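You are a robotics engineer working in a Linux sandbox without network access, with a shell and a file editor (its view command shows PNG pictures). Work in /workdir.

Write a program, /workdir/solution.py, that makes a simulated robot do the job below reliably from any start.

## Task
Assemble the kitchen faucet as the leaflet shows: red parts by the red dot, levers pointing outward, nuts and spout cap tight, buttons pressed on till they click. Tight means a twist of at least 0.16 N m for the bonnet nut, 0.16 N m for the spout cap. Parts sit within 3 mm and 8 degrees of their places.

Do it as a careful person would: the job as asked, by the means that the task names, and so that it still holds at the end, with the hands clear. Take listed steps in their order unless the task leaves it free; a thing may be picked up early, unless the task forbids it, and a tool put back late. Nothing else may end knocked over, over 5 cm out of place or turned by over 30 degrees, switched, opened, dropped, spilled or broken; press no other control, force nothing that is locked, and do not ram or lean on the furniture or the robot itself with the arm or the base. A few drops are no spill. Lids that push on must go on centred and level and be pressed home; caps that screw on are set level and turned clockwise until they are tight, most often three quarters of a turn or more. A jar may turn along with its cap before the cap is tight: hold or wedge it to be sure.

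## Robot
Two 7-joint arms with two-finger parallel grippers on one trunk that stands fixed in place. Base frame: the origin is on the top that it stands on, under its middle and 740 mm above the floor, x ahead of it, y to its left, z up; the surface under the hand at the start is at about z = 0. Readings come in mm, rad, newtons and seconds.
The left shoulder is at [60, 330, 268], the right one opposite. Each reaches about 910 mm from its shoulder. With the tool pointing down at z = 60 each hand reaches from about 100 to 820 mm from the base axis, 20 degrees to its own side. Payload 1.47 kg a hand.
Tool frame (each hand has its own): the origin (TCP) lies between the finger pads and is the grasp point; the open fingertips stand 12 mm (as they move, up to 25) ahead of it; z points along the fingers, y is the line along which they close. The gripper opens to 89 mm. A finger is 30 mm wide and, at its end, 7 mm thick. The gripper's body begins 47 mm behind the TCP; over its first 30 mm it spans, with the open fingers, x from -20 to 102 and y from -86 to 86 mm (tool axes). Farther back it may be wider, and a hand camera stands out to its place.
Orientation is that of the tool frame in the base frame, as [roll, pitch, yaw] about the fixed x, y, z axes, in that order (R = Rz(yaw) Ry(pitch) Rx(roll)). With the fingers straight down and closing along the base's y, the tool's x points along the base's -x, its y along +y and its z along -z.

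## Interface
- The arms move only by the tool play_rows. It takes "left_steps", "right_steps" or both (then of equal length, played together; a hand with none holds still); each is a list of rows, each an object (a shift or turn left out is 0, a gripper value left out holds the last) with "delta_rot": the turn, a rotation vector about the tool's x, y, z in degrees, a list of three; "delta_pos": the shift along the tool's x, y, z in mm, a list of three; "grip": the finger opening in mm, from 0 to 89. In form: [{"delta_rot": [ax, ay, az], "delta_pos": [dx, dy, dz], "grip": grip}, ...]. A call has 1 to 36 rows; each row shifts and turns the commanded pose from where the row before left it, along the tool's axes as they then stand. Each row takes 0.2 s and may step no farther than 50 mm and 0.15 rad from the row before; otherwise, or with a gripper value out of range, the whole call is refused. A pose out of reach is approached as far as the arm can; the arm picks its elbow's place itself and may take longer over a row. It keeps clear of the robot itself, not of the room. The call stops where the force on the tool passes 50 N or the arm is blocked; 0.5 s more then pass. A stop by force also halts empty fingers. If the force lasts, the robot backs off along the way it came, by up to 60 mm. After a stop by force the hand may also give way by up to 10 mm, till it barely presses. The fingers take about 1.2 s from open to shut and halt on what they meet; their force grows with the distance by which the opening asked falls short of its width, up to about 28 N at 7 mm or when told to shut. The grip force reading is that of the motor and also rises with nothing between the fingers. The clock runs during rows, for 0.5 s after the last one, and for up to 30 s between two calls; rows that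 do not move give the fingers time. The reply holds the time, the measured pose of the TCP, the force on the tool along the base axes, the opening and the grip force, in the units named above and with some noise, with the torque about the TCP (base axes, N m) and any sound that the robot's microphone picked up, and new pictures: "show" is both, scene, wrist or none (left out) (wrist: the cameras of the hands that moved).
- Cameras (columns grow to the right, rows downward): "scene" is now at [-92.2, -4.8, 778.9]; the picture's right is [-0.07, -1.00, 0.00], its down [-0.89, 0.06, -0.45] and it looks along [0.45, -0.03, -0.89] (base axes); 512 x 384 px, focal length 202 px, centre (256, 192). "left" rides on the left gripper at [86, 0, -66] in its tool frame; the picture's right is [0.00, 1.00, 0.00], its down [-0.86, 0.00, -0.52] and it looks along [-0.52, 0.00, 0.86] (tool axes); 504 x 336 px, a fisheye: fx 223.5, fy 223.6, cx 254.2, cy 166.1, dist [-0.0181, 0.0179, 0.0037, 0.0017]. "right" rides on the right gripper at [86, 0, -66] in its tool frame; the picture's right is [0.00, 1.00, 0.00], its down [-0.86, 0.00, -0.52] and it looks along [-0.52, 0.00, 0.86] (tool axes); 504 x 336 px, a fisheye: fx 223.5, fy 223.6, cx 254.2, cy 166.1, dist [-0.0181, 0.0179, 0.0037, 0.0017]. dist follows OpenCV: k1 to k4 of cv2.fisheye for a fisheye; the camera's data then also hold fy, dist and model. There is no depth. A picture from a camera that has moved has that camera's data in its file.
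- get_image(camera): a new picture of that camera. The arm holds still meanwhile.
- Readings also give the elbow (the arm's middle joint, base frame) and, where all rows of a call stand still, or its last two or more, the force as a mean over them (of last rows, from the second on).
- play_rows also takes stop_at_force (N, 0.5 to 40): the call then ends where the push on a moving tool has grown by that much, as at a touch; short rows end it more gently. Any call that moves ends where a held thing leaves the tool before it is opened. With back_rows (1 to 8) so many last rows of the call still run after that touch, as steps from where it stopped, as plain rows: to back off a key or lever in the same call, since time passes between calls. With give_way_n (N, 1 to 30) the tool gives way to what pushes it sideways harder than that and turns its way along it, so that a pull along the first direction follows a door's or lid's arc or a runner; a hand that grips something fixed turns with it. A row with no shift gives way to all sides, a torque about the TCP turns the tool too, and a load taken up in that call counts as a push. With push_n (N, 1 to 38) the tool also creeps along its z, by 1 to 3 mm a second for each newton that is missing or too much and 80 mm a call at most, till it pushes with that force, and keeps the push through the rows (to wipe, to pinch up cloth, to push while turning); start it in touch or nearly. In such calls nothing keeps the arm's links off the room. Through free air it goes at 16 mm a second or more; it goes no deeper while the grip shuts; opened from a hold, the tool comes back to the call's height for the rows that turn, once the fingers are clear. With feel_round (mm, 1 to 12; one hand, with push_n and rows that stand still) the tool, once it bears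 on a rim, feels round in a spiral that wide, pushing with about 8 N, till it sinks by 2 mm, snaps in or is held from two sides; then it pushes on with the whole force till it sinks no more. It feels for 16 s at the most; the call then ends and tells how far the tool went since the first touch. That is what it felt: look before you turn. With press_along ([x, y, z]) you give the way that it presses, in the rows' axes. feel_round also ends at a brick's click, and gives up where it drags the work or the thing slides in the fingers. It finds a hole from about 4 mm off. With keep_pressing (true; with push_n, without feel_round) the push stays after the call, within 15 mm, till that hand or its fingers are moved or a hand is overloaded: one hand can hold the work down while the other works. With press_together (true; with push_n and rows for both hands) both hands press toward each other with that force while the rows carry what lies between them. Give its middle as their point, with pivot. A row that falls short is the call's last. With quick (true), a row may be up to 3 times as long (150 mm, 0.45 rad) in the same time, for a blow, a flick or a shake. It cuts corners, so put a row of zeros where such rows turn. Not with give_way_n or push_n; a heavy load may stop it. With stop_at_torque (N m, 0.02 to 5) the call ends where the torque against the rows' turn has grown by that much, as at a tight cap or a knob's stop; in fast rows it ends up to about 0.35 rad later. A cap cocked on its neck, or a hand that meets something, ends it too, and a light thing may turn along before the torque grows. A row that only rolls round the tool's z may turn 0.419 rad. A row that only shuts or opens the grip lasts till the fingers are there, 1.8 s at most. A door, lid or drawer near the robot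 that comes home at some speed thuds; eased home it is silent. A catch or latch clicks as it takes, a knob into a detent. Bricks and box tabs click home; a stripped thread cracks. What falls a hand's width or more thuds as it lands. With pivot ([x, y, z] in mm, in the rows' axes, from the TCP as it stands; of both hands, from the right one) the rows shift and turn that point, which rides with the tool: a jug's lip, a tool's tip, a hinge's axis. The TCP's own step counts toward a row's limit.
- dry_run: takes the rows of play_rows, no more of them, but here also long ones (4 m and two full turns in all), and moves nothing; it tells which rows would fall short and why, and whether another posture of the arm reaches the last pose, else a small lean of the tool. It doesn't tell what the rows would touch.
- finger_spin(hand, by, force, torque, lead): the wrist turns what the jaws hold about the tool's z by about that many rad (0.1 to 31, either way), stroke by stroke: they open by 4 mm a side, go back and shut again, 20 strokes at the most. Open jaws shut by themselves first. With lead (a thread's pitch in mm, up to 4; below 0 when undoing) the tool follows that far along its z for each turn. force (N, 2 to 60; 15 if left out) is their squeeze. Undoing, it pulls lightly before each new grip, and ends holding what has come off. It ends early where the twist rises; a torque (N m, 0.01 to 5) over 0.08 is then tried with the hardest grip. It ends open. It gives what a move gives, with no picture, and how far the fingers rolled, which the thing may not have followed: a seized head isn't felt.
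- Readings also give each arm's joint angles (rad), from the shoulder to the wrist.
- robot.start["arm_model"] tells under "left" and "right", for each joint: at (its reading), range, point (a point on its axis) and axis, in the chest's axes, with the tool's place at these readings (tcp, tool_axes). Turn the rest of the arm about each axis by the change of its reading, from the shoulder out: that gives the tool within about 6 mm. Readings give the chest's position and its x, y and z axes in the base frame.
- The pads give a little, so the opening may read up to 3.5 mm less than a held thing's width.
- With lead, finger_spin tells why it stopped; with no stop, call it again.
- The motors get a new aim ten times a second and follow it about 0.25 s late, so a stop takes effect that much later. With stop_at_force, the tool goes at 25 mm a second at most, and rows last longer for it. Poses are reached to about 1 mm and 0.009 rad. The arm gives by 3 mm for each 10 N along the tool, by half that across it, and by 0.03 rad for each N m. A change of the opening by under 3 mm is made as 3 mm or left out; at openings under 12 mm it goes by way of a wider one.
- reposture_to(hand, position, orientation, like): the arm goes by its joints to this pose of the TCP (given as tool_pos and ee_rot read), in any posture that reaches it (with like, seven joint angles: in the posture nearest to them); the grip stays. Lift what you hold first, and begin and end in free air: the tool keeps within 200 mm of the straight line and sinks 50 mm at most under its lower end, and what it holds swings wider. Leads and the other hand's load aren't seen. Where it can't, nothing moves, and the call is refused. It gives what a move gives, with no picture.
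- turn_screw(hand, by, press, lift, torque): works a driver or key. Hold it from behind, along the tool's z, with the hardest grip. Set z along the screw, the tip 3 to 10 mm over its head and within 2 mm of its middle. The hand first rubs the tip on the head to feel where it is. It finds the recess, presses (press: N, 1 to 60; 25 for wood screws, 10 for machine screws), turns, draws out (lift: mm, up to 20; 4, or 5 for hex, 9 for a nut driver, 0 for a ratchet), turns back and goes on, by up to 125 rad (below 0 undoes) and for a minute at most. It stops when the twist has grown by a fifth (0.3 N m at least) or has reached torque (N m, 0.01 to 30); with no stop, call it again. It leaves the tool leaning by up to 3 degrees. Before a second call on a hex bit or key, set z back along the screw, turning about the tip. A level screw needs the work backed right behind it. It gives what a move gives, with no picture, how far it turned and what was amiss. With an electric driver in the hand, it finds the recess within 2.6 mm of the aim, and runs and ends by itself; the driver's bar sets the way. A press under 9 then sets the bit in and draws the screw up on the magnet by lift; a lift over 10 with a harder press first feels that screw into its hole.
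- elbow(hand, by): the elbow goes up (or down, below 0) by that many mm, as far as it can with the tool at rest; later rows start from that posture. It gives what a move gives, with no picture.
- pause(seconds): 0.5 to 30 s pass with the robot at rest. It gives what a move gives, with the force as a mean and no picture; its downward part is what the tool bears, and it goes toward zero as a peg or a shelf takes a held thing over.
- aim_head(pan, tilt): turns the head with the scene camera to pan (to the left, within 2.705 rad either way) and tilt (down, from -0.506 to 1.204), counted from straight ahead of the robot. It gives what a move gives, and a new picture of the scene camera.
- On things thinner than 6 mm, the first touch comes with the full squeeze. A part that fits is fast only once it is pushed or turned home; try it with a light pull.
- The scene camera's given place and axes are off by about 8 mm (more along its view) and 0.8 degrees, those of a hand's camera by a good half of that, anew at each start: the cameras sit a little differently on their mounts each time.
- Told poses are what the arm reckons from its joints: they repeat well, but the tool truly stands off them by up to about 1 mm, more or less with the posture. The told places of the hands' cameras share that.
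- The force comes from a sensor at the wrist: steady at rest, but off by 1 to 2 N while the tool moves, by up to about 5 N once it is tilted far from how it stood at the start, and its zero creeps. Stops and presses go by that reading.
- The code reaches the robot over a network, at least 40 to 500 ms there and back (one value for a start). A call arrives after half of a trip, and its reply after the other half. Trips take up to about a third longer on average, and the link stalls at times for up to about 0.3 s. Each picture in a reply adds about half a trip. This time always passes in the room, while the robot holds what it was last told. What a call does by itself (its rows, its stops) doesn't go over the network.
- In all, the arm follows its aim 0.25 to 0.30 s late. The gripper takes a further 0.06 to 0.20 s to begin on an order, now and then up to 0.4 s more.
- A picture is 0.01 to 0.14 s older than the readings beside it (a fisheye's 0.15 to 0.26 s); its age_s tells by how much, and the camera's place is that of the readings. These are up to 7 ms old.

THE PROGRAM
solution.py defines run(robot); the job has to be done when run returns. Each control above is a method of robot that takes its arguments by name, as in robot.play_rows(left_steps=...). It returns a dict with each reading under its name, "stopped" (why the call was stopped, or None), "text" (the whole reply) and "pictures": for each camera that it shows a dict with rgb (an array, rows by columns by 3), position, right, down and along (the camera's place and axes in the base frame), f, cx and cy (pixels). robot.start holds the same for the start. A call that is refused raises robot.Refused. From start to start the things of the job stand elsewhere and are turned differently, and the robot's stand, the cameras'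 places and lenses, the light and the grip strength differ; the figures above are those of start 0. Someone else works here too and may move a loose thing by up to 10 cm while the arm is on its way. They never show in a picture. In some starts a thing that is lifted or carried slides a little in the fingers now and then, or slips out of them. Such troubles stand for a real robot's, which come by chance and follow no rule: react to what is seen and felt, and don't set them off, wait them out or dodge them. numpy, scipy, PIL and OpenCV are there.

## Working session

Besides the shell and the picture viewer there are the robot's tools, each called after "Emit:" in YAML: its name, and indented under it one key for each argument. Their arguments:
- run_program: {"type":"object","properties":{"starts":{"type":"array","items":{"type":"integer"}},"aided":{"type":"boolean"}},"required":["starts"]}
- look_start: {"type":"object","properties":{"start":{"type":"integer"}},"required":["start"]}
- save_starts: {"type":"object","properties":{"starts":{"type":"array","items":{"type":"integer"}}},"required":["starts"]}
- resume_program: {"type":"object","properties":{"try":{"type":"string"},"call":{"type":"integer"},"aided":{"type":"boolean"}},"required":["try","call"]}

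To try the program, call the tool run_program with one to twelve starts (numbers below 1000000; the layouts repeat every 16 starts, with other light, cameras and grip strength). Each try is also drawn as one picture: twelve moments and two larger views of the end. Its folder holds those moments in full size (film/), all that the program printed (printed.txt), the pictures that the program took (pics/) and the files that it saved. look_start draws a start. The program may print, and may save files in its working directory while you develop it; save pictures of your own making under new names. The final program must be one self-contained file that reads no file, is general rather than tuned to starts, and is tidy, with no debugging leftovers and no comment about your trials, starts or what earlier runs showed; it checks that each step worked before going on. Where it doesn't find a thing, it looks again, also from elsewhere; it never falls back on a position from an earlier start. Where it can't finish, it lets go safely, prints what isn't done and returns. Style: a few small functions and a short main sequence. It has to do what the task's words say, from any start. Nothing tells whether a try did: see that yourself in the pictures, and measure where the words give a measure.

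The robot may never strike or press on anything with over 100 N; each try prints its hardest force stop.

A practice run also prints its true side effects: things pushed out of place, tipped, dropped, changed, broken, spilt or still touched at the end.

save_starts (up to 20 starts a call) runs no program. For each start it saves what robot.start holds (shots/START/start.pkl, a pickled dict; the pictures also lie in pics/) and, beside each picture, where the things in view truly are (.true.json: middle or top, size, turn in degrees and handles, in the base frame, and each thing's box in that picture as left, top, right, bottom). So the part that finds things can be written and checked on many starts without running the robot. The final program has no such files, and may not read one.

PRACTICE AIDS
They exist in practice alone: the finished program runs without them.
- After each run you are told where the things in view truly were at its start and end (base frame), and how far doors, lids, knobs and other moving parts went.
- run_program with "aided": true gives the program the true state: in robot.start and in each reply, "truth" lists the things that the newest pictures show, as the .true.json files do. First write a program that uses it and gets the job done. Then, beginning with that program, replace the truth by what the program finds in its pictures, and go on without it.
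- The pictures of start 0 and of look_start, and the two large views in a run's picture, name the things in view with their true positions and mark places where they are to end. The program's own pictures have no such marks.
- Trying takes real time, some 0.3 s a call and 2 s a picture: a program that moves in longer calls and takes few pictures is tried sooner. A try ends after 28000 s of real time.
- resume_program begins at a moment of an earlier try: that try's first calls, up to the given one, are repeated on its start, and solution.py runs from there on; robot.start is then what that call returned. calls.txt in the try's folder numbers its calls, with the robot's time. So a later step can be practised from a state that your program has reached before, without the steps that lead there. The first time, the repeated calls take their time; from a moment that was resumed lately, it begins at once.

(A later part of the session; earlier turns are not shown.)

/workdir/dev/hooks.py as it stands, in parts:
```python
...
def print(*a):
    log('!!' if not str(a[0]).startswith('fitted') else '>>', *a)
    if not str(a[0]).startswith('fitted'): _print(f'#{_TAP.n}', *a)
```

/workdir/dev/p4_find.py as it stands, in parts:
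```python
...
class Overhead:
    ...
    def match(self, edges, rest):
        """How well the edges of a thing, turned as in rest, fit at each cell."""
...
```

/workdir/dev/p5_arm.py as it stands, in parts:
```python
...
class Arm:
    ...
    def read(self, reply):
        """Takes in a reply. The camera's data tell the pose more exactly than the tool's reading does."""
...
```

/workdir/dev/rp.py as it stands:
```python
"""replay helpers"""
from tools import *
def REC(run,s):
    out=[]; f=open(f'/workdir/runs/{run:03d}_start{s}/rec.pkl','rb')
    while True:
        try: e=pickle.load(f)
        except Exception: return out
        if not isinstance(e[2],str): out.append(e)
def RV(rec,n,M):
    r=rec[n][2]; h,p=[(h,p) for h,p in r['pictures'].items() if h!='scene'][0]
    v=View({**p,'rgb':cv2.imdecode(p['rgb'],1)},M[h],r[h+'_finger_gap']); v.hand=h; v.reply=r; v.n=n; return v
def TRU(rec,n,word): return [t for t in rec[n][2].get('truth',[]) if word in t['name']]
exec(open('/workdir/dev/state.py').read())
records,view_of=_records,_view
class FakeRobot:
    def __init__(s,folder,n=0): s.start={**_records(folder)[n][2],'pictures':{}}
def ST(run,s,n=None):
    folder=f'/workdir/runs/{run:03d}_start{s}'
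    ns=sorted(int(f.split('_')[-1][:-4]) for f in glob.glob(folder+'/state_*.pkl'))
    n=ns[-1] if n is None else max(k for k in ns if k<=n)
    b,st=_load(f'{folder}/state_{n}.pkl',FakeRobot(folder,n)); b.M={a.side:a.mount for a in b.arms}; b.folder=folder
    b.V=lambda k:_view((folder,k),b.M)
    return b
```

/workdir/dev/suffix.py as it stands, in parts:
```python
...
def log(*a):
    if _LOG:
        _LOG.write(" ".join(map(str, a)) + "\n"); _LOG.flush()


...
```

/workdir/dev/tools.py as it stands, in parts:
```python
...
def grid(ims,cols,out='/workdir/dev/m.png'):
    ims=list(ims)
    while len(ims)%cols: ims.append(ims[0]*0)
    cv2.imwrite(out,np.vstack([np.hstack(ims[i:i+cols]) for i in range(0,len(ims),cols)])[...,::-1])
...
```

View /workdir/runs/028_start2000/film.png

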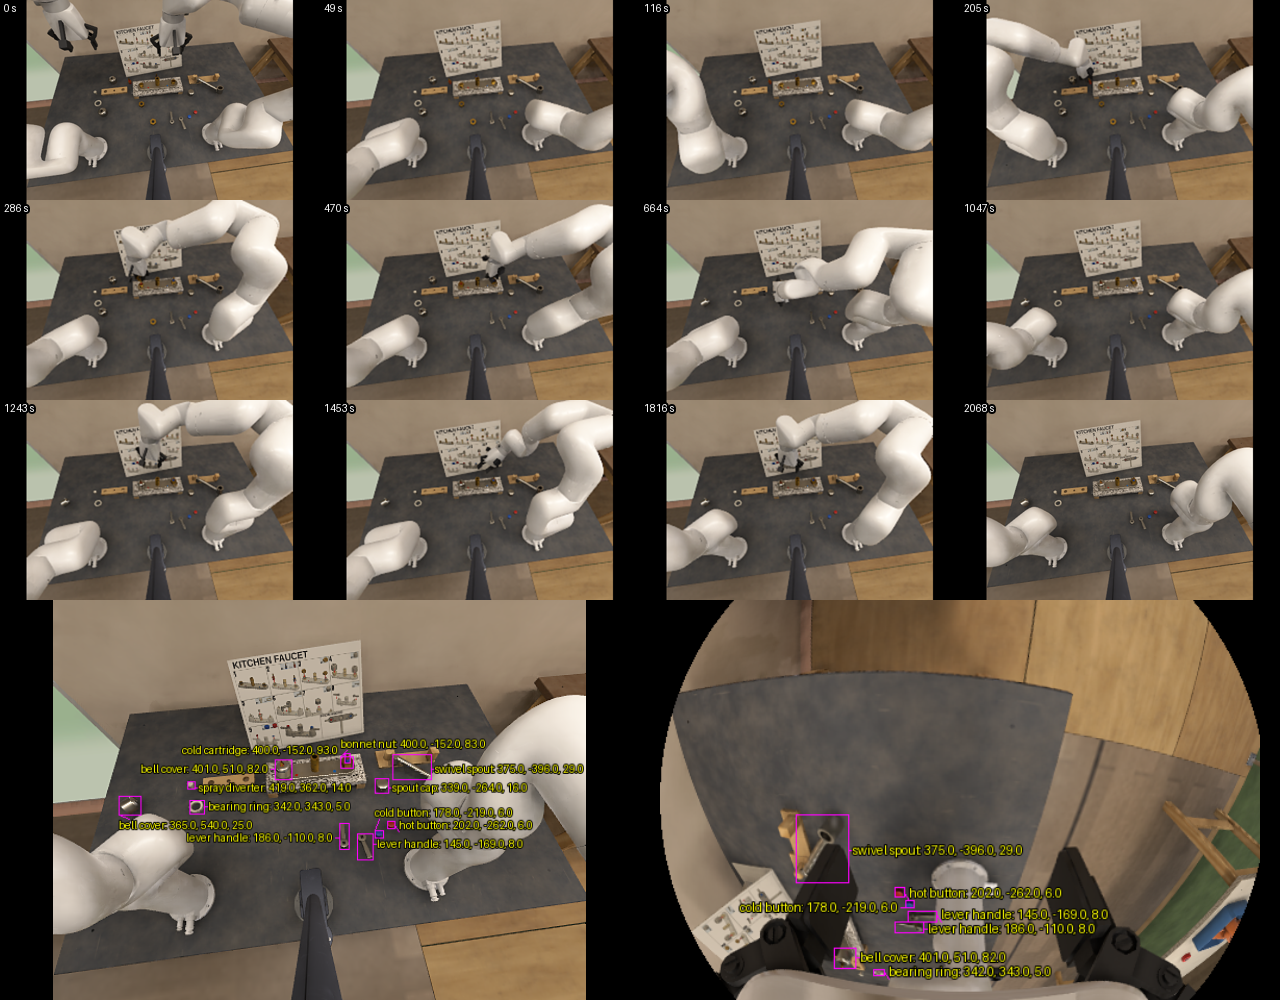

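```bash
cd /workdir/dev; grep -E "^#(26[5-9]|27[0-9]|28[0-2]) " ../runs/028_start2000/log.txt | cut -c1-260
cat > t42.py <<'E'
from rp import *
b=ST(28,2000,298); rec=records(b.folder)
L=open(b.folder+'/log.txt').read().split('\n')
import re
ks=[int(re.match(r'#(\d+)',x)[1]) for x in L if x.startswith('#') and 'survey>overlook>look ' in x]
print(ks)
for n in range(266,420):
    T=[(t['centre'],t['yaw'],t['tilt']) for t in rec[n][2].get('truth',[]) if 'bell' in t['name'] and t['centre'][2]!=82]
    if rec[n][2].get('pictures') and rec[n][0]=='play_rows': print(n,rec[n][2]['time_s'],T)
V=[b.V(k) for k in ks[14:28]]
ims=[cv2.resize(v.picture['rgb'][::-1,::-1],(378,252)) for v in V]
grid(ims,4)
E
python3 t42.py
```

```text
#265 t=526 L close_on>squeeze>grip 1  p=[271.  301.7  43.7] yaw=-15 F=[ 0.1  0.7 -0.3] Tz=0.04 g=48.8 
#267 t=528 L persist>fit>lift 4  p=[275.5 300.1  88.8] yaw=-15 F=[-0.3  0.1 -1.3] Tz=0.02 g=48.8 
#268 t=529 L fit>lift>look 1 {'show': 'wrist'} p=[275.4 300.2  88.4] yaw=-15 F=[-0.2  0.1 -1.2] Tz=0.02 g=48.8 
#270 t=531 L let_go>put_down>travel 13  p=[267.2 190.8 137.6] yaw=-30 F=[-0.2 -0.1 -0.2] Tz=0.01 g=35.1 heard: thud | stopped in row 7 (left hand): the held thing left the tool; the commanded pose is now the measured one
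#271 t=532 L let_go>release>grip 1  p=[267.5 190.7 137.7] yaw=-30 F=[ 0.5  0.  -0.1] Tz=0.02 g=49.2 
#272 t=534 L persist>let_go>move 4  p=[273.9 186.2 182.5] yaw=-30 F=[-0.3  0.2 -0.5] Tz=0.01 g=49.2 
#274 t=536 L look_around>overlook>travel 9  p=[227.3 217.4 197.2] yaw=-34 F=[-0.1 -0.4 -0.5] Tz=0.03 g=88.7 
#275 t=537 L look_around>overlook>look 1 {'show': 'wrist'} p=[227.4 217.4 197.4] yaw=-34 F=[-0.1 -0.5 -0.4] Tz=0.02 g=88.7 
#277 t=542 L look_around>peek>travel 22  p=[263.7 192.3 130. ] yaw=-144 F=[-0.1  0.  -0.8] Tz=0.01 g=88.7 
#278 t=543 L look_around>peek>look 1 {'show': 'wrist'} p=[263.8 192.3 130.4] yaw=-144 F=[ 0.  -0.2 -0.4] Tz=0.01 g=88.7 
#280 t=548 L look_around>peek>travel 18  p=[264.6 192.6 129.9] yaw=-34 F=[ 0.3 -0.3 -0.3] Tz=0.02 g=88.7 
#281 t=549 L look_around>peek>look 1 {'show': 'wrist'} p=[264.6 192.6 129.9] yaw=-34 F=[ 0.4 -0.3 -0.4] Tz=0.01 g=88.7 
[7, 10, 13, 16, 19, 22, 25, 30, 33, 36, 39, 42, 45, 48, 318, 321, 324, 327, 330, 333, 336, 341, 344, 347, 350, 353, 356, 359, 428, 431, 434, 437, 440, 443, 446, 452, 455, 458, 461, 464, 467, 470]
268 528.8 [([273.0, 301.0, 65.0], 67.0, 0)]
275 537.1 [([365.0, 540.0, 25.0], 41.0, 92)]
278 543.3 [([365.0, 540.0, 25.0], 41.0, 92)]
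281 548.6 [([365.0, 540.0, 25.0], 41.0, 92)]
284 554.0 [([365.0, 540.0, 25.0], 41.0, 92)]
293 604.6 [([365.0, 540.0, 25.0], 41.0, 92)]
297 632.6 [([365.0, 540.0, 25.0], 41.0, 92)]
304 682.9 [([365.0, 540.0, 25.0], 41.0, 92)]
307 688.9 [([365.0, 540.0, 25.0], 41.0, 92)]
310 694.6 [([365.0, 540.0, 25.0], 41.0, 92)]
313 700.1 [([365.0, 540.0, 25.0], 41.0, 92)]
318 741.2 [([365.0, 540.0, 25.0], 41.0, 92)]
321 745.0 [([365.0, 540.0, 25.0], 41.0, 92)]
324 749.1 [([365.0, 540.0, 25.0], 41.0, 92)]
327 752.4 [([365.0, 540.0, 25.0], 41.0, 92)]
330 756.1 [([365.0, 540.0, 25.0], 41.0, 92)]
333 759.5 [([365.0, 540.0, 25.0], 41.0, 92)]
336 763.0 [([365.0, 540.0, 25.0], 41.0, 92)]
341 774.6 [([365.0, 540.0, 25.0], 41.0, 92)]
344 778.5 [([365.0, 540.0, 25.0], 41.0, 92)]
347 782.5 [([365.0, 540.0, 25.0], 41.0, 92)]
350 786.0 [([365.0, 540.0, 25.0], 41.0, 92)]
353 789.8 [([365.0, 540.0, 25.0], 41.0, 92)]
356 793.3 [([365.0, 540.0, 25.0], 41.0, 92)]
359 796.8 [([365.0, 540.0, 25.0], 41.0, 92)]
362 835.8 [([365.0, 540.0, 25.0], 41.0, 92)]
365 841.9 [([365.0, 540.0, 25.0], 41.0, 92)]
368 847.2 [([365.0, 540.0, 25.0], 41.0, 92)]
371 852.6 [([365.0, 540.0, 25.0], 41.0, 92)]
374 889.5 [([365.0, 540.0, 25.0], 41.0, 92)]
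377 895.6 [([365.0, 540.0, 25.0], 41.0, 92)]
380 901.0 [([365.0, 540.0, 25.0], 41.0, 92)]
383 906.3 [([365.0, 540.0, 25.0], 41.0, 92)]
388 947.6 [([365.0, 540.0, 25.0], 41.0, 92)]
391 953.8 [([365.0, 540.0, 25.0], 41.0, 92)]
394 959.1 [([365.0, 540.0, 25.0], 41.0, 92)]
397 964.5 [([365.0, 540.0, 25.0], 41.0, 92)]
406 1017.6 [([365.0, 540.0, 25.0], 41.0, 92)]
414 1031.3 [([365.0, 540.0, 25.0], 41.0, 92)]
417 1037.4 [([365.0, 540.0, 25.0], 41.0, 92)]
```

View /workdir/dev/m.png

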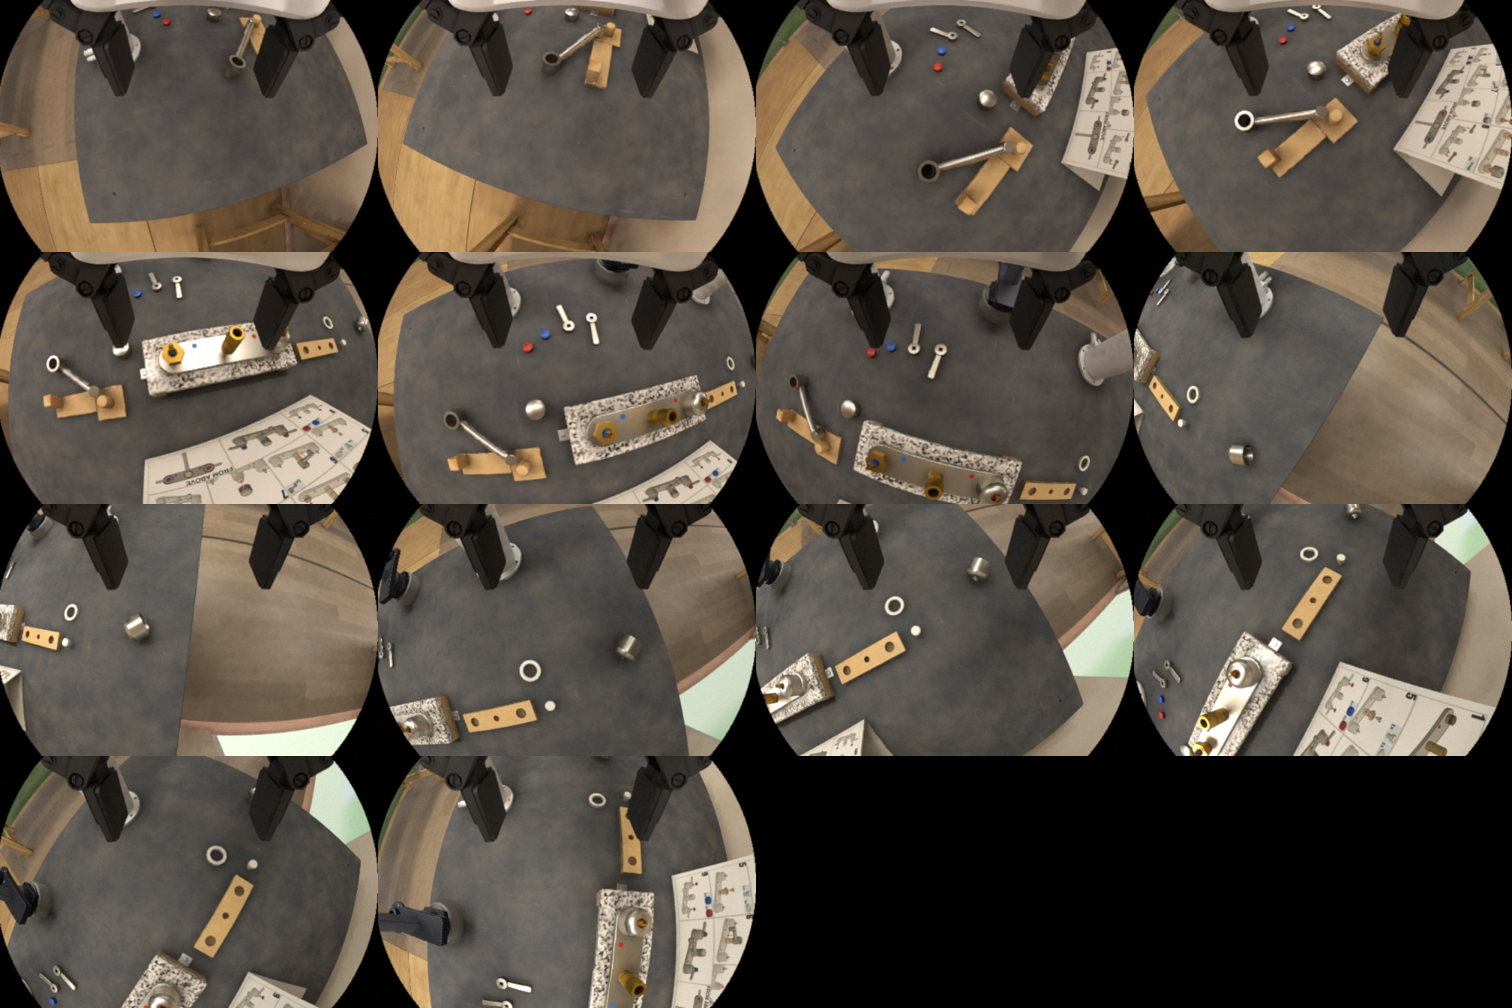

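```bash
cd /workdir; dev/sm 028 2012 "FIT blue cartridge" "FIT bell" 200 | head -70; dev/lg 028 2012 300 | awk '/FIT blue cart/{f=1} f' | grep -E "insert|dry" | head -24
```

```text
======== FIT blue cartridge after call 109
 = approach left square False handle 0 open 25.8 polar [-61.4 181.3 67.5 10.5 17. 148.3] part in tool [15.1 0. 66.3] lean 20
 = sight blue cartridge at [147.1 178.7 30. ] yaw -174 lean 0 truth [146.0, 179.0, 30.0] yaw -77.0 tilt 0 err [ 1.1 -0.3 -0. ] merit 0.65
#116 t=226 L close_on>squeeze>grip 1 p=[147.2 170.5 67.5] yaw=-84 F=[ 0.4 -0.4 0.3] Tz=0.01 g=7.9 
 = check_hold held [15.5 -0.1 66.2] lean 19.9 moved [-0.1 -0. -0.1 -0.1 0. 0. ] merit 0.69 blue cartridge at [147.3 170.1 73.2] yaw -174 lean 0 truth [147.0, 170.0, 73.0] yaw -85.0 tilt 0 err [0.3 0.1
 = put_down blue cartridge at [336.3 282.5 29.9] yaw -100 lean 0 truth [335.0, 282.0, 30.0] yaw -11.0 tilt 1 err [ 1.3 0.5 -0.1] foot -0.1 polar [ -9.8 288.1 67.4 0.1 19.6 179.7]
======== FIT blue cartridge after call 124
 = search blue cartridge [176.3 122.5] [496.3 442.5] views 4
 90 [0.65, 0.73] blue cartridge at [336.7 282.5 30. ] yaw 161 lean 0 truth [336.0, 282.0, 30.0] yaw -11.0 tilt 0 err [ 0.7 0.5 -0. ]
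 = approach left square True handle 0 open 25.8 polar [ -9.7 280.7 62.6 0. 0. 170.8] part in tool [ 0. 0. 62.6] lean 0
 = sight blue cartridge at [337.2 282.4 30. ] yaw 163 lean 0 truth [336.0, 282.0, 30.0] yaw -11.0 tilt 0 err [ 1.2 0.4 -0. ] merit 0.60
#165 t=322 L close_on>squeeze>grip 1 p=[337.2 281.4 63.5] yaw=-17 F=[ 0.6 -0.2 0.2] Tz=0.0 g=7.9 
 = check_hold held [ 0. 0. 62.6] lean 0.1 moved [ 0. -0.3 0. -0.1 -0. 0. ] merit 0.69 blue cartridge at [337.6 281.8 75.1] yaw -107 lean 0 truth [336.0, 282.0, 75.0] yaw -19.0 tilt 0 err [ 1.6 -0.2 0.
!! no way to bring the blue cartridge to its seat
 = put_down blue cartridge at [335.6 281.1 32.1] yaw -100 lean 0 truth [334.0, 281.0, 30.0] yaw -10.0 tilt 0 err [1.6 0.1 2.1] foot 2.1 polar [-10. 279.7 64.7 -0.2 -0.1 180.4]
======== FIT blue cartridge after call 173
 = search blue cartridge [175.6 121.1] [495.6 441.1] views 4
 88 [0.65, 0.76] blue cartridge at [335. 281.3 30. ] yaw 176 lean 0 truth [334.0, 281.0, 30.0] yaw -10.0 tilt 0 err [ 1. 0.3 -0. ]
 = approach left square True handle 0 open 25.8 polar [-10. 279.3 62.6 0. 0. 96.3] part in tool [ 0. 0. 62.6] lean 0
 = sight blue cartridge at [335.1 280.8 30. ] yaw 174 lean 0 truth [334.0, 281.0, 30.0] yaw -10.0 tilt 0 err [ 1.1 -0.2 -0. ] merit 0.59
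#214 t=416 L close_on>squeeze>grip 1 p=[335.4 280.7 62.4] yaw=-97 F=[ 0.9 -0.1 0.3] Tz=0.0 g=7.9 
 = check_hold held [ 0.1 0. 62.3] lean 0.2 moved [-0.3 -0. -0. -0. 0.2 0. ] merit 0.60 blue cartridge at [335.8 280.8 75.2] yaw -97 lean 0 truth [335.0, 281.0, 75.0] yaw -6.0 tilt 0 err [ 0.8 -0.2 0.2
!! no way to bring the blue cartridge to its seat
 = put_down blue cartridge at [336.6 280.7 32.7] yaw -10 lean 0 truth [335.0, 281.0, 30.0] yaw 80.0 tilt 0 err [ 1.6 -0.3 2.7] foot 2.7 polar [-10.1 280.7 65.1 -0.2 -0. 180.1]
======== FIT blue cartridge after call 222
 = search blue cartridge [176.6 120.7] [496.6 440.7] views 4
 77 [0.6, 0.7] blue cartridge at [336.1 280.9 30. ] yaw 146 lean 0 truth [335.0, 281.0, 30.0] yaw 80.0 tilt 0 err [ 1.1 -0.1 0. ]
 = find_parts missing []
 = approach left square True handle 0 open 25.8 polar [ -9.9 280.4 62.6 -0. 0. 189.6] part in tool [ 0. -0. 62.6] lean 0
 = sight blue cartridge at [335.9 281.1 30. ] yaw -3 lean 0 truth [335.0, 281.0, 30.0] yaw 80.0 tilt 0 err [0.9 0.1 0. ] merit 0.65
#309 t=587 L close_on>squeeze>grip 1 p=[335.3 280.8 63.2] yaw=-3 F=[0.8 0. 0.4] Tz=-0.01 g=7.9 
 = check_hold held [ 0.6 0. 62.7] lean 0.2 moved [-0.5 -0. -0. 0. 0.2 0. ] merit 0.66 blue cartridge at [336.4 280.6 75. ] yaw -3 lean 1 truth [335.0, 281.0, 75.0] yaw 88.0 tilt 0 err [ 1.4 -0.4 -0. ]
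!! no way to bring the blue cartridge to its seat
 = put_down blue cartridge at [336.7 281.6 30.2] yaw -10 lean 0 truth [335.0, 282.0, 30.0] yaw 81.0 tilt 0 err [ 1.7 -0.4 0.2] foot 0.1 polar [ -9.9 280. 62.9 -0. -0.4 179.9]
======== FIT blue cartridge after call 317
 = search blue cartridge [176.7 121.6] [496.7 441.6] views 4
 94 [0.67, 0.69] blue cartridge at [336.4 282. 30. ] yaw 176 lean 0 truth [335.0, 282.0, 30.0] yaw 81.0 tilt 0 err [ 1.4 -0. -0. ]
 = find_parts missing []
 = approach left square True handle 0 open 25.8 polar [ -9.8 280.2 62.6 -0. -0. 276.6] part in tool [ 0. -0. 62.6] lean 0
 = sight blue cartridge at [336.7 281.9 30. ] yaw 169 lean 0 truth [335.0, 282.0, 30.0] yaw 81.0 tilt 0 err [ 1.7 -0.1 -0. ] merit 0.63
#405 t=761 L close_on>squeeze>grip 1 p=[336. 281.9 62.8] yaw=79 F=[1.2 0.1 0.5] Tz=0.0 g=7.9 
 = check_hold held [ 0.7 0. 62.2] lean 0.1 moved [-0. -0.6 -0. 0.1 -0. 0. ] merit 0.69 blue cartridge at [336.5 282.6 75.5] yaw 169 lean 0 truth [336.0, 282.0, 75.0] yaw 77.0 tilt 0 err [0.5 0.6 0.5]
!! no way to bring the blue cartridge to its seat
 = put_down blue cartridge at [336.4 281.1 30. ] yaw 80 lean 0 truth [335.0, 282.0, 30.0] yaw -11.0 tilt 0 err [ 1.4 -0.9 0. ] foot -0.0 polar [-10. 279.9 62.2 -0.1 -0.2 180.1]
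======== FIT blue cartridge after call 413
 = search blue cartridge [176.4 121.1] [496.4 441.1] views 4
 74 [0.58, 0.76] blue cartridge at [335.8 281.8 30. ] yaw 145 lean 0 truth [335.0, 282.0, 30.0] yaw -11.0 tilt 0 err [ 0.8 -0.2 0. ]
 = find_parts missing []
 = approach right square False handle 0 open 25.8 polar [ 65.7 663.3 67.5 1.8 -19.9 185.3] part in tool [-15.1 -0. 66.3] lean 20
 = sight blue cartridge at [333.9 282.6 30. ] yaw 165 lean 0 truth [335.0, 282.0, 30.0] yaw -11.0 tilt 0 err [-1.1 0.6 0. ] merit 0.58
#503 t=928 R close_on>squeeze>grip 1 p=[332.4 273.9 67.8] yaw=75 F=[-0.3 0.1 0.5] Tz=-0.02 g=7.9 
 = check_hold held [-15.5 -0. 66.5] lean 20.1 moved [ 0. -0. 0. -0. -0.1 -0. ] merit 0.41 blue cartridge at [332.3 274.2 73.4] yaw -105 lean 1 truth [333.0, 273.0, 74.0] yaw -15.0 tilt 1 err [-0.7 1.2
 = put_down blue cartridge at [ 524.2 -497.2 32. ] yaw 160 lean 0 truth [523.0, -499.0, 30.0] yaw -110.0 tilt 0 err [1.2 1.8 2. ] foot 2.0 polar [-19.8 485. 69.8 0.1 -20.2 179.9]
======== FIT blue cartridge after call 512
 = search blue cartridge [ 364.2 -657.2] [ 684.2 -337.2] views 4
 83 [0.64, 0.66] blue cartridge at [ 523.9 -497.1 30. ] yaw 167 lean 0 truth [523.0, -498.0, 30.0] yaw -110.0 tilt 0 err [0.9 0.9 0. ]
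 = approach right square True handle 0 open 25.8 polar [-19.8 493.1 62.6 -0. 0. 186.9] part in tool [ 0. 0. 62.6] lean 0
 = sight blue cartridge at [ 523.6 -497.1 30. ] yaw 163 lean 0 truth [523.0, -498.0, 30.0] yaw -110.0 tilt 0 err [0.6 0.9 0. ] merit 0.64
#531 t=1005 R close_on>squeeze>grip 1 p=[ 524. -497.9 62.7] yaw=-17 F=[-0.5 0.1 0.4] Tz=-0.01 g=7.9 
 = check_hold held [-0.9 0. 62.9] lean 0.1 moved [-0.2 0. -0. 0. -0.1 0. ] merit 0.60 blue cartridge at [ 523.4 -497.1 75. ] yaw 163 lean 0 truth [523.0, -499.0, 75.0] yaw -106.0 tilt 0 err [0.4 1.9 0
 = check_hold held [-0.1 -0. 62.9] lean 0.1 moved [-0.8 -0. -0. 0. 0. 0. ] merit 0.48 blue cartridge at [ 350.9 -302.2 132.5] yaw -180 lean 0 truth [350.0, -303.0, 131.0] yaw -90.0 tilt 0 err [0.9 0.8
 = check_hold held [-0. -0. 63.] lean 0.1 moved [-0.1 -0. -0. 0. -0. -0. ] merit 0.47 blue cartridge at [ 350.4 -301.2 131.5] yaw -180 lean 0 truth [350.0, -302.0, 130.0] yaw -90.0 tilt 0 err [0.4 0.8
 = lower True above goal [0.5 0.3 2.1]
 = inspect off seat [-0.2 0.1 0.3 0. 0. 0. ] merit 0.60 blue cartridge at [ 349.9 -301.6 93.1] yaw -0 lean 0 truth [350.0, -302.0, 93.0] yaw -90.0 tilt 0 err [-0.1 0.4 0.1]
>> fitted: blue cartridge
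======== FIT nut after call 545
 = approach left square True handle 0 open 52.1 polar [-58.9 387.6 27.2 0. 0. 160. ] part in tool [ 0. -0. 27.2] lean 0
 = sight nut at [260. -1.9 7.6] yaw 12 lean 0 truth [259.0, -2.0, 8.0] yaw -169.0 tilt 0 err [ 1. 0.1 -0.4] merit 0.78
#557 t=1047 L close_on>squeeze>grip 1 p=[259.9 -2.6 28.1] yaw=-78 F=[1. 0.3 0. ] Tz=0.0 g=19.6 
!! the fingers have no proper hold on the nut
   #143 dry r plan>route>reaches: 'right hand would fall short: row 20, 21, 22, 23 (row 20: the arm is stretched; short by 25.0 mm and 0.035 rad; another posture of the arm reaches the last pose)'
   #144 dry r plan>route>reaches: 'right hand would fall short: row 19, 20, 21, 22, 23 (row 19: the arm is stretched; short by 33.0 mm and 0.052 rad; another posture of the arm reaches the last pose)'
   #145 dry r plan>route>reaches: 'right hand would fall short: row 18, 19, 20, 21, 22, 23, 24 (row 18: the arm is stretched; short by 9.0 mm and 0.017 rad; another posture of the arm reaches the last pose)'
   #147 dry r plan>route>reaches: 'right hand would fall short: row 20, 21, 22, 23 (row 20: the arm is stretched; short by 25.0 mm and 0.017 rad; another posture of the arm reaches the last pose)'
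   #148 dry r plan>route>reaches: 'right hand would fall short: row 19, 20, 21, 22, 23 (row 19: the arm is stretched; short by 33.0 mm and 0.017 rad; another posture of the arm reaches the last pose)'
   #149 dry r plan>route>reaches: 'right hand would fall short: row 18, 19, 20, 21, 22, 23, 24 (row 18: the arm is stretched; short by 9.0 mm and 0.0 rad; another posture of the arm reaches the last pose)'
   #151 dry r plan>route>reaches: 'right hand would fall short: row 20, 21, 22, 23 (row 20: the arm is stretched; short by 25.0 mm and 0.087 rad; another posture of the arm reaches the last pose)'
   #152 dry r plan>route>reaches: 'right hand would fall short: row 19, 20, 21, 22, 23 (row 19: the arm is stretched; short by 33.0 mm and 0.122 rad; another posture of the arm reaches the last pose)'
   #153 dry r plan>route>reaches: 'right hand would fall short: row 18, 19, 20, 21, 22, 23, 24 (row 18: the arm is stretched; short by 9.0 mm and 0.035 rad; another posture of the arm reaches the last pose)'
   #192 dry r plan>route>reaches: 'right hand would fall short: row 20, 21, 22, 23 (row 20: the arm is stretched; short by 23.0 mm and 0.0 rad; another posture of the arm reaches the last pose)'
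   #193 dry r plan>route>reaches: 'right hand would fall short: row 19, 20, 21, 22, 23 (row 19: the arm is stretched; short by 31.0 mm and 0.0 rad; another posture of the arm reaches the last pose)'
   #194 dry r plan>route>reaches: 'right hand would fall short: row 18, 19, 20, 21, 22, 23, 24 (row 18: the arm is stretched; short by 8.0 mm and 0.0 rad; another posture of the arm reaches the last pose)'
   #196 dry r plan>route>reaches: 'right hand would fall short: row 20, 21, 22, 23 (row 20: the arm is stretched; short by 22.0 mm and 0.035 rad; another posture of the arm reaches the last pose)'
   #197 dry r plan>route>reaches: 'right hand would fall short: row 19, 20, 21, 22, 23 (row 19: the arm is stretched; short by 32.0 mm and 0.07 rad; another posture of the arm reaches the last pose)'
   #198 dry r plan>route>reaches: 'right hand would fall short: row 18, 19, 20, 21, 22, 23, 24 (row 18: the arm is stretched; short by 8.0 mm and 0.017 rad; another posture of the arm reaches the last pose)'
   #200 dry r plan>route>reaches: 'right hand would fall short: row 22, 23, 24, 25 (row 22: the arm is stretched; short by 34.0 mm and 0.14 rad; another posture of the arm reaches the last pose)'
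   #201 dry r plan>route>reaches: 'right hand would fall short: row 20, 21, 22, 23, 24, 25 (row 20: the arm is stretched; short by 11.0 mm and 0.052 rad; another posture of the arm reaches the last pose)'
   #202 dry r plan>route>reaches: 'right hand would fall short: row 10, 11, 12, 13, 14, 15 (row 10: the arm is stretched; short by 20.0 mm and 0.087 rad; another posture of the arm reaches the last pose)'
   #287 dry r plan>route>reaches: 'right hand would fall short: row 20, 21, 22, 23 (row 20: the arm is stretched; short by 25.0 mm and 0.0 rad; another posture of the arm reaches the last pose)'
   #288 dry r plan>route>reaches: 'right hand would fall short: row 19, 20, 21, 22, 23 (row 19: the arm is stretched; short by 32.0 mm and 0.0 rad; another posture of the arm reaches the last pose)'
   #289 dry r plan>route>reaches: 'right hand would fall short: row 18, 19, 20, 21, 22, 23, 24 (row 18: the arm is stretched; short by 8.0 mm and 0.0 rad; another posture of the arm reaches the last pose)'
   #291 dry r plan>route>reaches: 'right hand would fall short: row 20, 21, 22, 23 (row 20: the arm is stretched; short by 25.0 mm and 0.052 rad; another posture of the arm reaches the last pose)'
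   #292 dry r plan>route>reaches: 'right hand would fall short: row 19, 20, 21, 22, 23 (row 19: the arm is stretched; short by 33.0 mm and 0.07 rad; another posture of the arm reaches the last pose)'
   #293 dry r plan>route>reaches: 'right hand would fall short: row 18, 19, 20, 21, 22, 23, 24 (row 18: the arm is stretched; short by 8.0 mm and 0.017 rad; another posture of the arm reaches the last pose)'
```

```bash
cd /workdir; dev/lg 028 2013 260 | grep -B12 -A14 "REFUSED" | cut -c1-240; echo; dev/sm 028 2011 "FIT spout" "FIT cap" 200 | tail -22
```

```text
#271 t=626 R look_around>peek>travel 18  p=[ 86.9 113.2 130.2] yaw=-163 F=[ 0.   0.2 -0.5] Tz=-0.02 g=88.9 
#272 t=627 R look_around>peek>look 1 {'show': 'wrist'} p=[ 86.9 113.2 130.2] yaw=-163 F=[ 0.   0.2 -0.5] Tz=-0.02 g=88.9 
  = search [36.7s] nut [-73.4 -46. ] [246.6 274. ] views 4
      89 [0.78, 1.0] nut at [95.2 -4.2  7.6] yaw -7 lean 0 truth [95.0, -5.0, 8.0] yaw 111.0 tilt 0 err [ 0.2  0.8 -0.4]
      89 [0.78, 1.0] nut at [95.2 -4.3  7.6] yaw -7 lean 0 truth [95.0, -5.0, 8.0] yaw 111.0 tilt 0 err [ 0.2  0.7 -0.4]
      49 [0.57, 1.0] nut at [95.1 -4.7  7.7] yaw 51 lean 175 truth [95.0, -5.0, 8.0] yaw 111.0 tilt 0 err [ 0.1  0.3 -0.3]
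      47 [0.56, 1.0] nut at [95.2 -4.7  7.8] yaw 49 lean 175 truth [95.0, -5.0, 8.0] yaw 111.0 tilt 0 err [ 0.2  0.3 -0.2]
  = obstacle [0.5s] None
   #273 dry r retreat>route>reaches: 'right hand would fall short: row 3, 4, 5, 6, 7 (row 3: the arm would meet the other arm; short by 64.0 mm and 0.0 rad; another posture of the arm reaches the last pose)'
   #274 dry r retreat>route>reaches: 'right hand would fall short: row 2, 3, 4, 5, 6, 7 (row 2: the arm would meet the other arm; short by 6.0 mm and 0.0 rad; another posture of the arm reaches the last pose)'
   #275 dry r retreat>route>reaches: 'right hand would fall short: row 3, 4, 5, 6, 7 (row 3: the arm would meet the other arm; short by 74.0 mm and 0.0 rad; another posture of the arm reaches the last pose)'
#279 t=665 L approach>unwind>retreat 18  p=[430.6 329.2 379.4] yaw=0 F=[ 0.7 -0.5 -0.4] Tz=0.01 g=88.4 
REFUSED reposture_to it found no way there; nothing moved
!! it found no way there; nothing moved
======== FIT nut after call 279
   #280 dry r retreat>route>reaches: 'right hand would fall short: row 1, 2, 3, 4, 5 (row 1: the arm would meet the other arm; short by 50.0 mm and 0.0 rad; another posture of the arm reaches the last pose)'
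   #281 dry r retreat>route>reaches: 'right hand would fall short: row 1, 2, 3, 4, 5, 6 (row 1: the arm would meet the other arm; short by 17.0 mm and 0.0 rad; another posture of the arm reaches the last pose)'
   #282 dry r retreat>route>reaches: 'right hand would fall short: row 1, 2, 3, 4 (row 1: the arm would meet the other arm; short by 60.0 mm and 0.0 rad; another posture of the arm reaches the last pose)'
   #285 dry l plan>route>reaches: 'left hand would fall short: row 3, 4, 5, 6, 7, 8, 9, 10, 11, 12, 13, 14, 15, 16, 17, 18, 19, 21, 22, 23, 24, 25 (row 3: the arm would meet the other arm; short by 31.0 mm and 0.087 rad; no clear posture re
   #286 dry l plan>route>reaches: 'left hand would fall short: row 3, 4, 5, 6, 7, 8, 9, 10, 11, 12, 13, 14, 15, 16, 17, 18, 19, 21, 22, 23, 24, 25, 26 (row 3: the arm would meet the other arm; short by 20.0 mm and 0.052 rad; no clear postur
   #287 dry l plan>route>reaches: 'left hand would fall short: row 4, 5, 6, 7, 8, 9, 10, 11, 12, 13, 14, 15, 16, 17, 18, 19, 20, 22, 23, 24, 25, 26, 27 (row 4: the arm would meet the other arm; short by 11.0 mm and 0.035 rad; no clear postu
  = unwind [0.0s] False left
   #288 dry l retreat>route>reaches: 'left hand would fall short: row 3, 4, 5, 6, 7, 8, 9, 10, 11, 12, 13, 14, 15, 16, 18 (row 3: the arm would meet the other arm; short by 38.0 mm and 0.105 rad; another posture of the arm reaches the last 
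#292 t=678 R look_around>overlook>travel 22  p=[ 89.4 -62.9 197.3] yaw=84 F=[ 0.2 -0.2 -0.3] Tz=-0.02 g=88.9 
#293 t=679 R look_around>overlook>look 1 {'show': 'wrist'} p=[ 89.3 -62.9 197.6] yaw=84 F=[ 0.4  0.  -0.3] Tz=-0.01 g=88.9 
#295 t=686 R look_around>peek>travel 30  p=[ 94.9  -4.7 174.7] yaw=-26 F=[ 0.   0.2 -0.4] Tz=-0.02 g=88.9 
#296 t=687 R look_around>peek>look 1 {'show': 'wrist'} p=[ 94.9  -4.7 175.1] yaw=-26 F=[-0.1  0.2 -0.6] Tz=-0.02 g=88.9 

!! the fingers have no proper hold on the spout
======== FIT spout after call 480
 = search spout [ 281.1 -597.2] [ 601.1 -277.2] views 4
 75 [0.52, 0.99] spout at [ 445.6 -434.6 21.5] yaw 112 lean 91 truth [443.0, -435.0, 22.0] yaw 46.0 tilt 91 err [ 2.6 0.4 -0.5]
 = approach right square False handle 2 open 35.8 polar [-12.8 361.1 40. 2.7 -25.1 147.1] part in tool [108.5 -7.4 62.1] lean 69
 = sight spout at [ 445.6 -434.4 21.6] yaw 112 lean 91 truth [443.0, -435.0, 22.0] yaw 46.0 tilt 91 err [ 2.6 0.6 -0.4] merit 0.58
#499 t=1216 R close_on>squeeze>grip 1 p=[ 411.3 -409.8 39.4] yaw=-49 F=[ 0.4 -1.4 -0.5] Tz=0.09 g=19.1 
 = check_hold held [109.2 -7.4 68.1] lean 67.5 moved [-1.7 5.1 -2.3 1.3 -0.8 -2.7] merit 0.54 spout at [ 438.8 -431.8 65.2] yaw 113 lean 90 truth [435.0, -431.0, 67.0] yaw 27.0 tilt 91 err [ 3.8 -0.8 
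 = put_down spout at [203.7 -87. 28.4] yaw 115 lean 20 truth [203.0, -84.0, 30.0] yaw -148.0 tilt 20 err [ 0.7 -3. -1.6] foot -1.7 polar [ 64.8 317.6 45.6 13.5 57. 75.9]
======== FIT spout after call 507
 = search spout [ 43.7 -247. ] [363.7 73. ] views 4
 148 [0.74, 1.0] spout at [207.1 -76.2 23.4] yaw 120 lean 20 truth [207.0, -76.0, 24.0] yaw -149.0 tilt 20 err [ 0.1 -0.2 -0.6]
 = approach right square True handle 0 open 58.4 polar [ 48.5 266.2 60.9 -19.8 0.7 162.1] part in tool [ 0. -0. 57.4] lean 0
 = sight spout at [207.6 -75.7 23.1] yaw 120 lean 20 truth [207.0, -76.0, 24.0] yaw -149.0 tilt 20 err [ 0.6 0.3 -0.9] merit 0.73
#532 t=1328 R close_on>squeeze>grip 1 p=[ 236.3 -130.1 61. ] yaw=32 F=[-0.3 -1.4 0.1] Tz=0.07 g=39.9 
 = check_hold held [-0.1 0. 57.9] lean 0.1 moved [-0. -0.2 -0. 0.1 0. 0. ] merit 0.75 spout at [201.4 -69.7 66.2] yaw 120 lean 19 truth [200.0, -70.0, 67.0] yaw -149.0 tilt 20 err [ 1.4 0.3 -0.8]
 = check_hold held [-0.2 0. 57.9] lean 0.1 moved [-0. 0.1 -0. 0. -0. -0. ] merit 0.71 spout at [329.1 -49.9 192.3] yaw 180 lean 0 truth [328.0, -50.0, 193.0] yaw -90.0 tilt 0 err [ 1.1 0.1 -0.7]
 = check_hold held [-0.2 0.1 57.9] lean 0.1 moved [-0. 0. -0. 0. 0. -0.] merit 0.70 spout at [330.4 -49.2 192. ] yaw 180 lean 0 truth [329.0, -49.0, 193.0] yaw -90.0 tilt 0 err [ 1.4 -0.2 -1. ]
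 = lower True above goal [ 0.8 0. -0.5]
 = inspect off seat [-0.9 0.5 0.3 -0. 3.6 0.2] merit 0.65 spout at [328.2 -50.5 109.4] yaw -180 lean 4 truth [328.0, -50.0, 111.0] yaw -90.0 tilt 4 err [ 0.2 -0.5 -1.6]
>> fitted: spout
 = swivel_spout None
```

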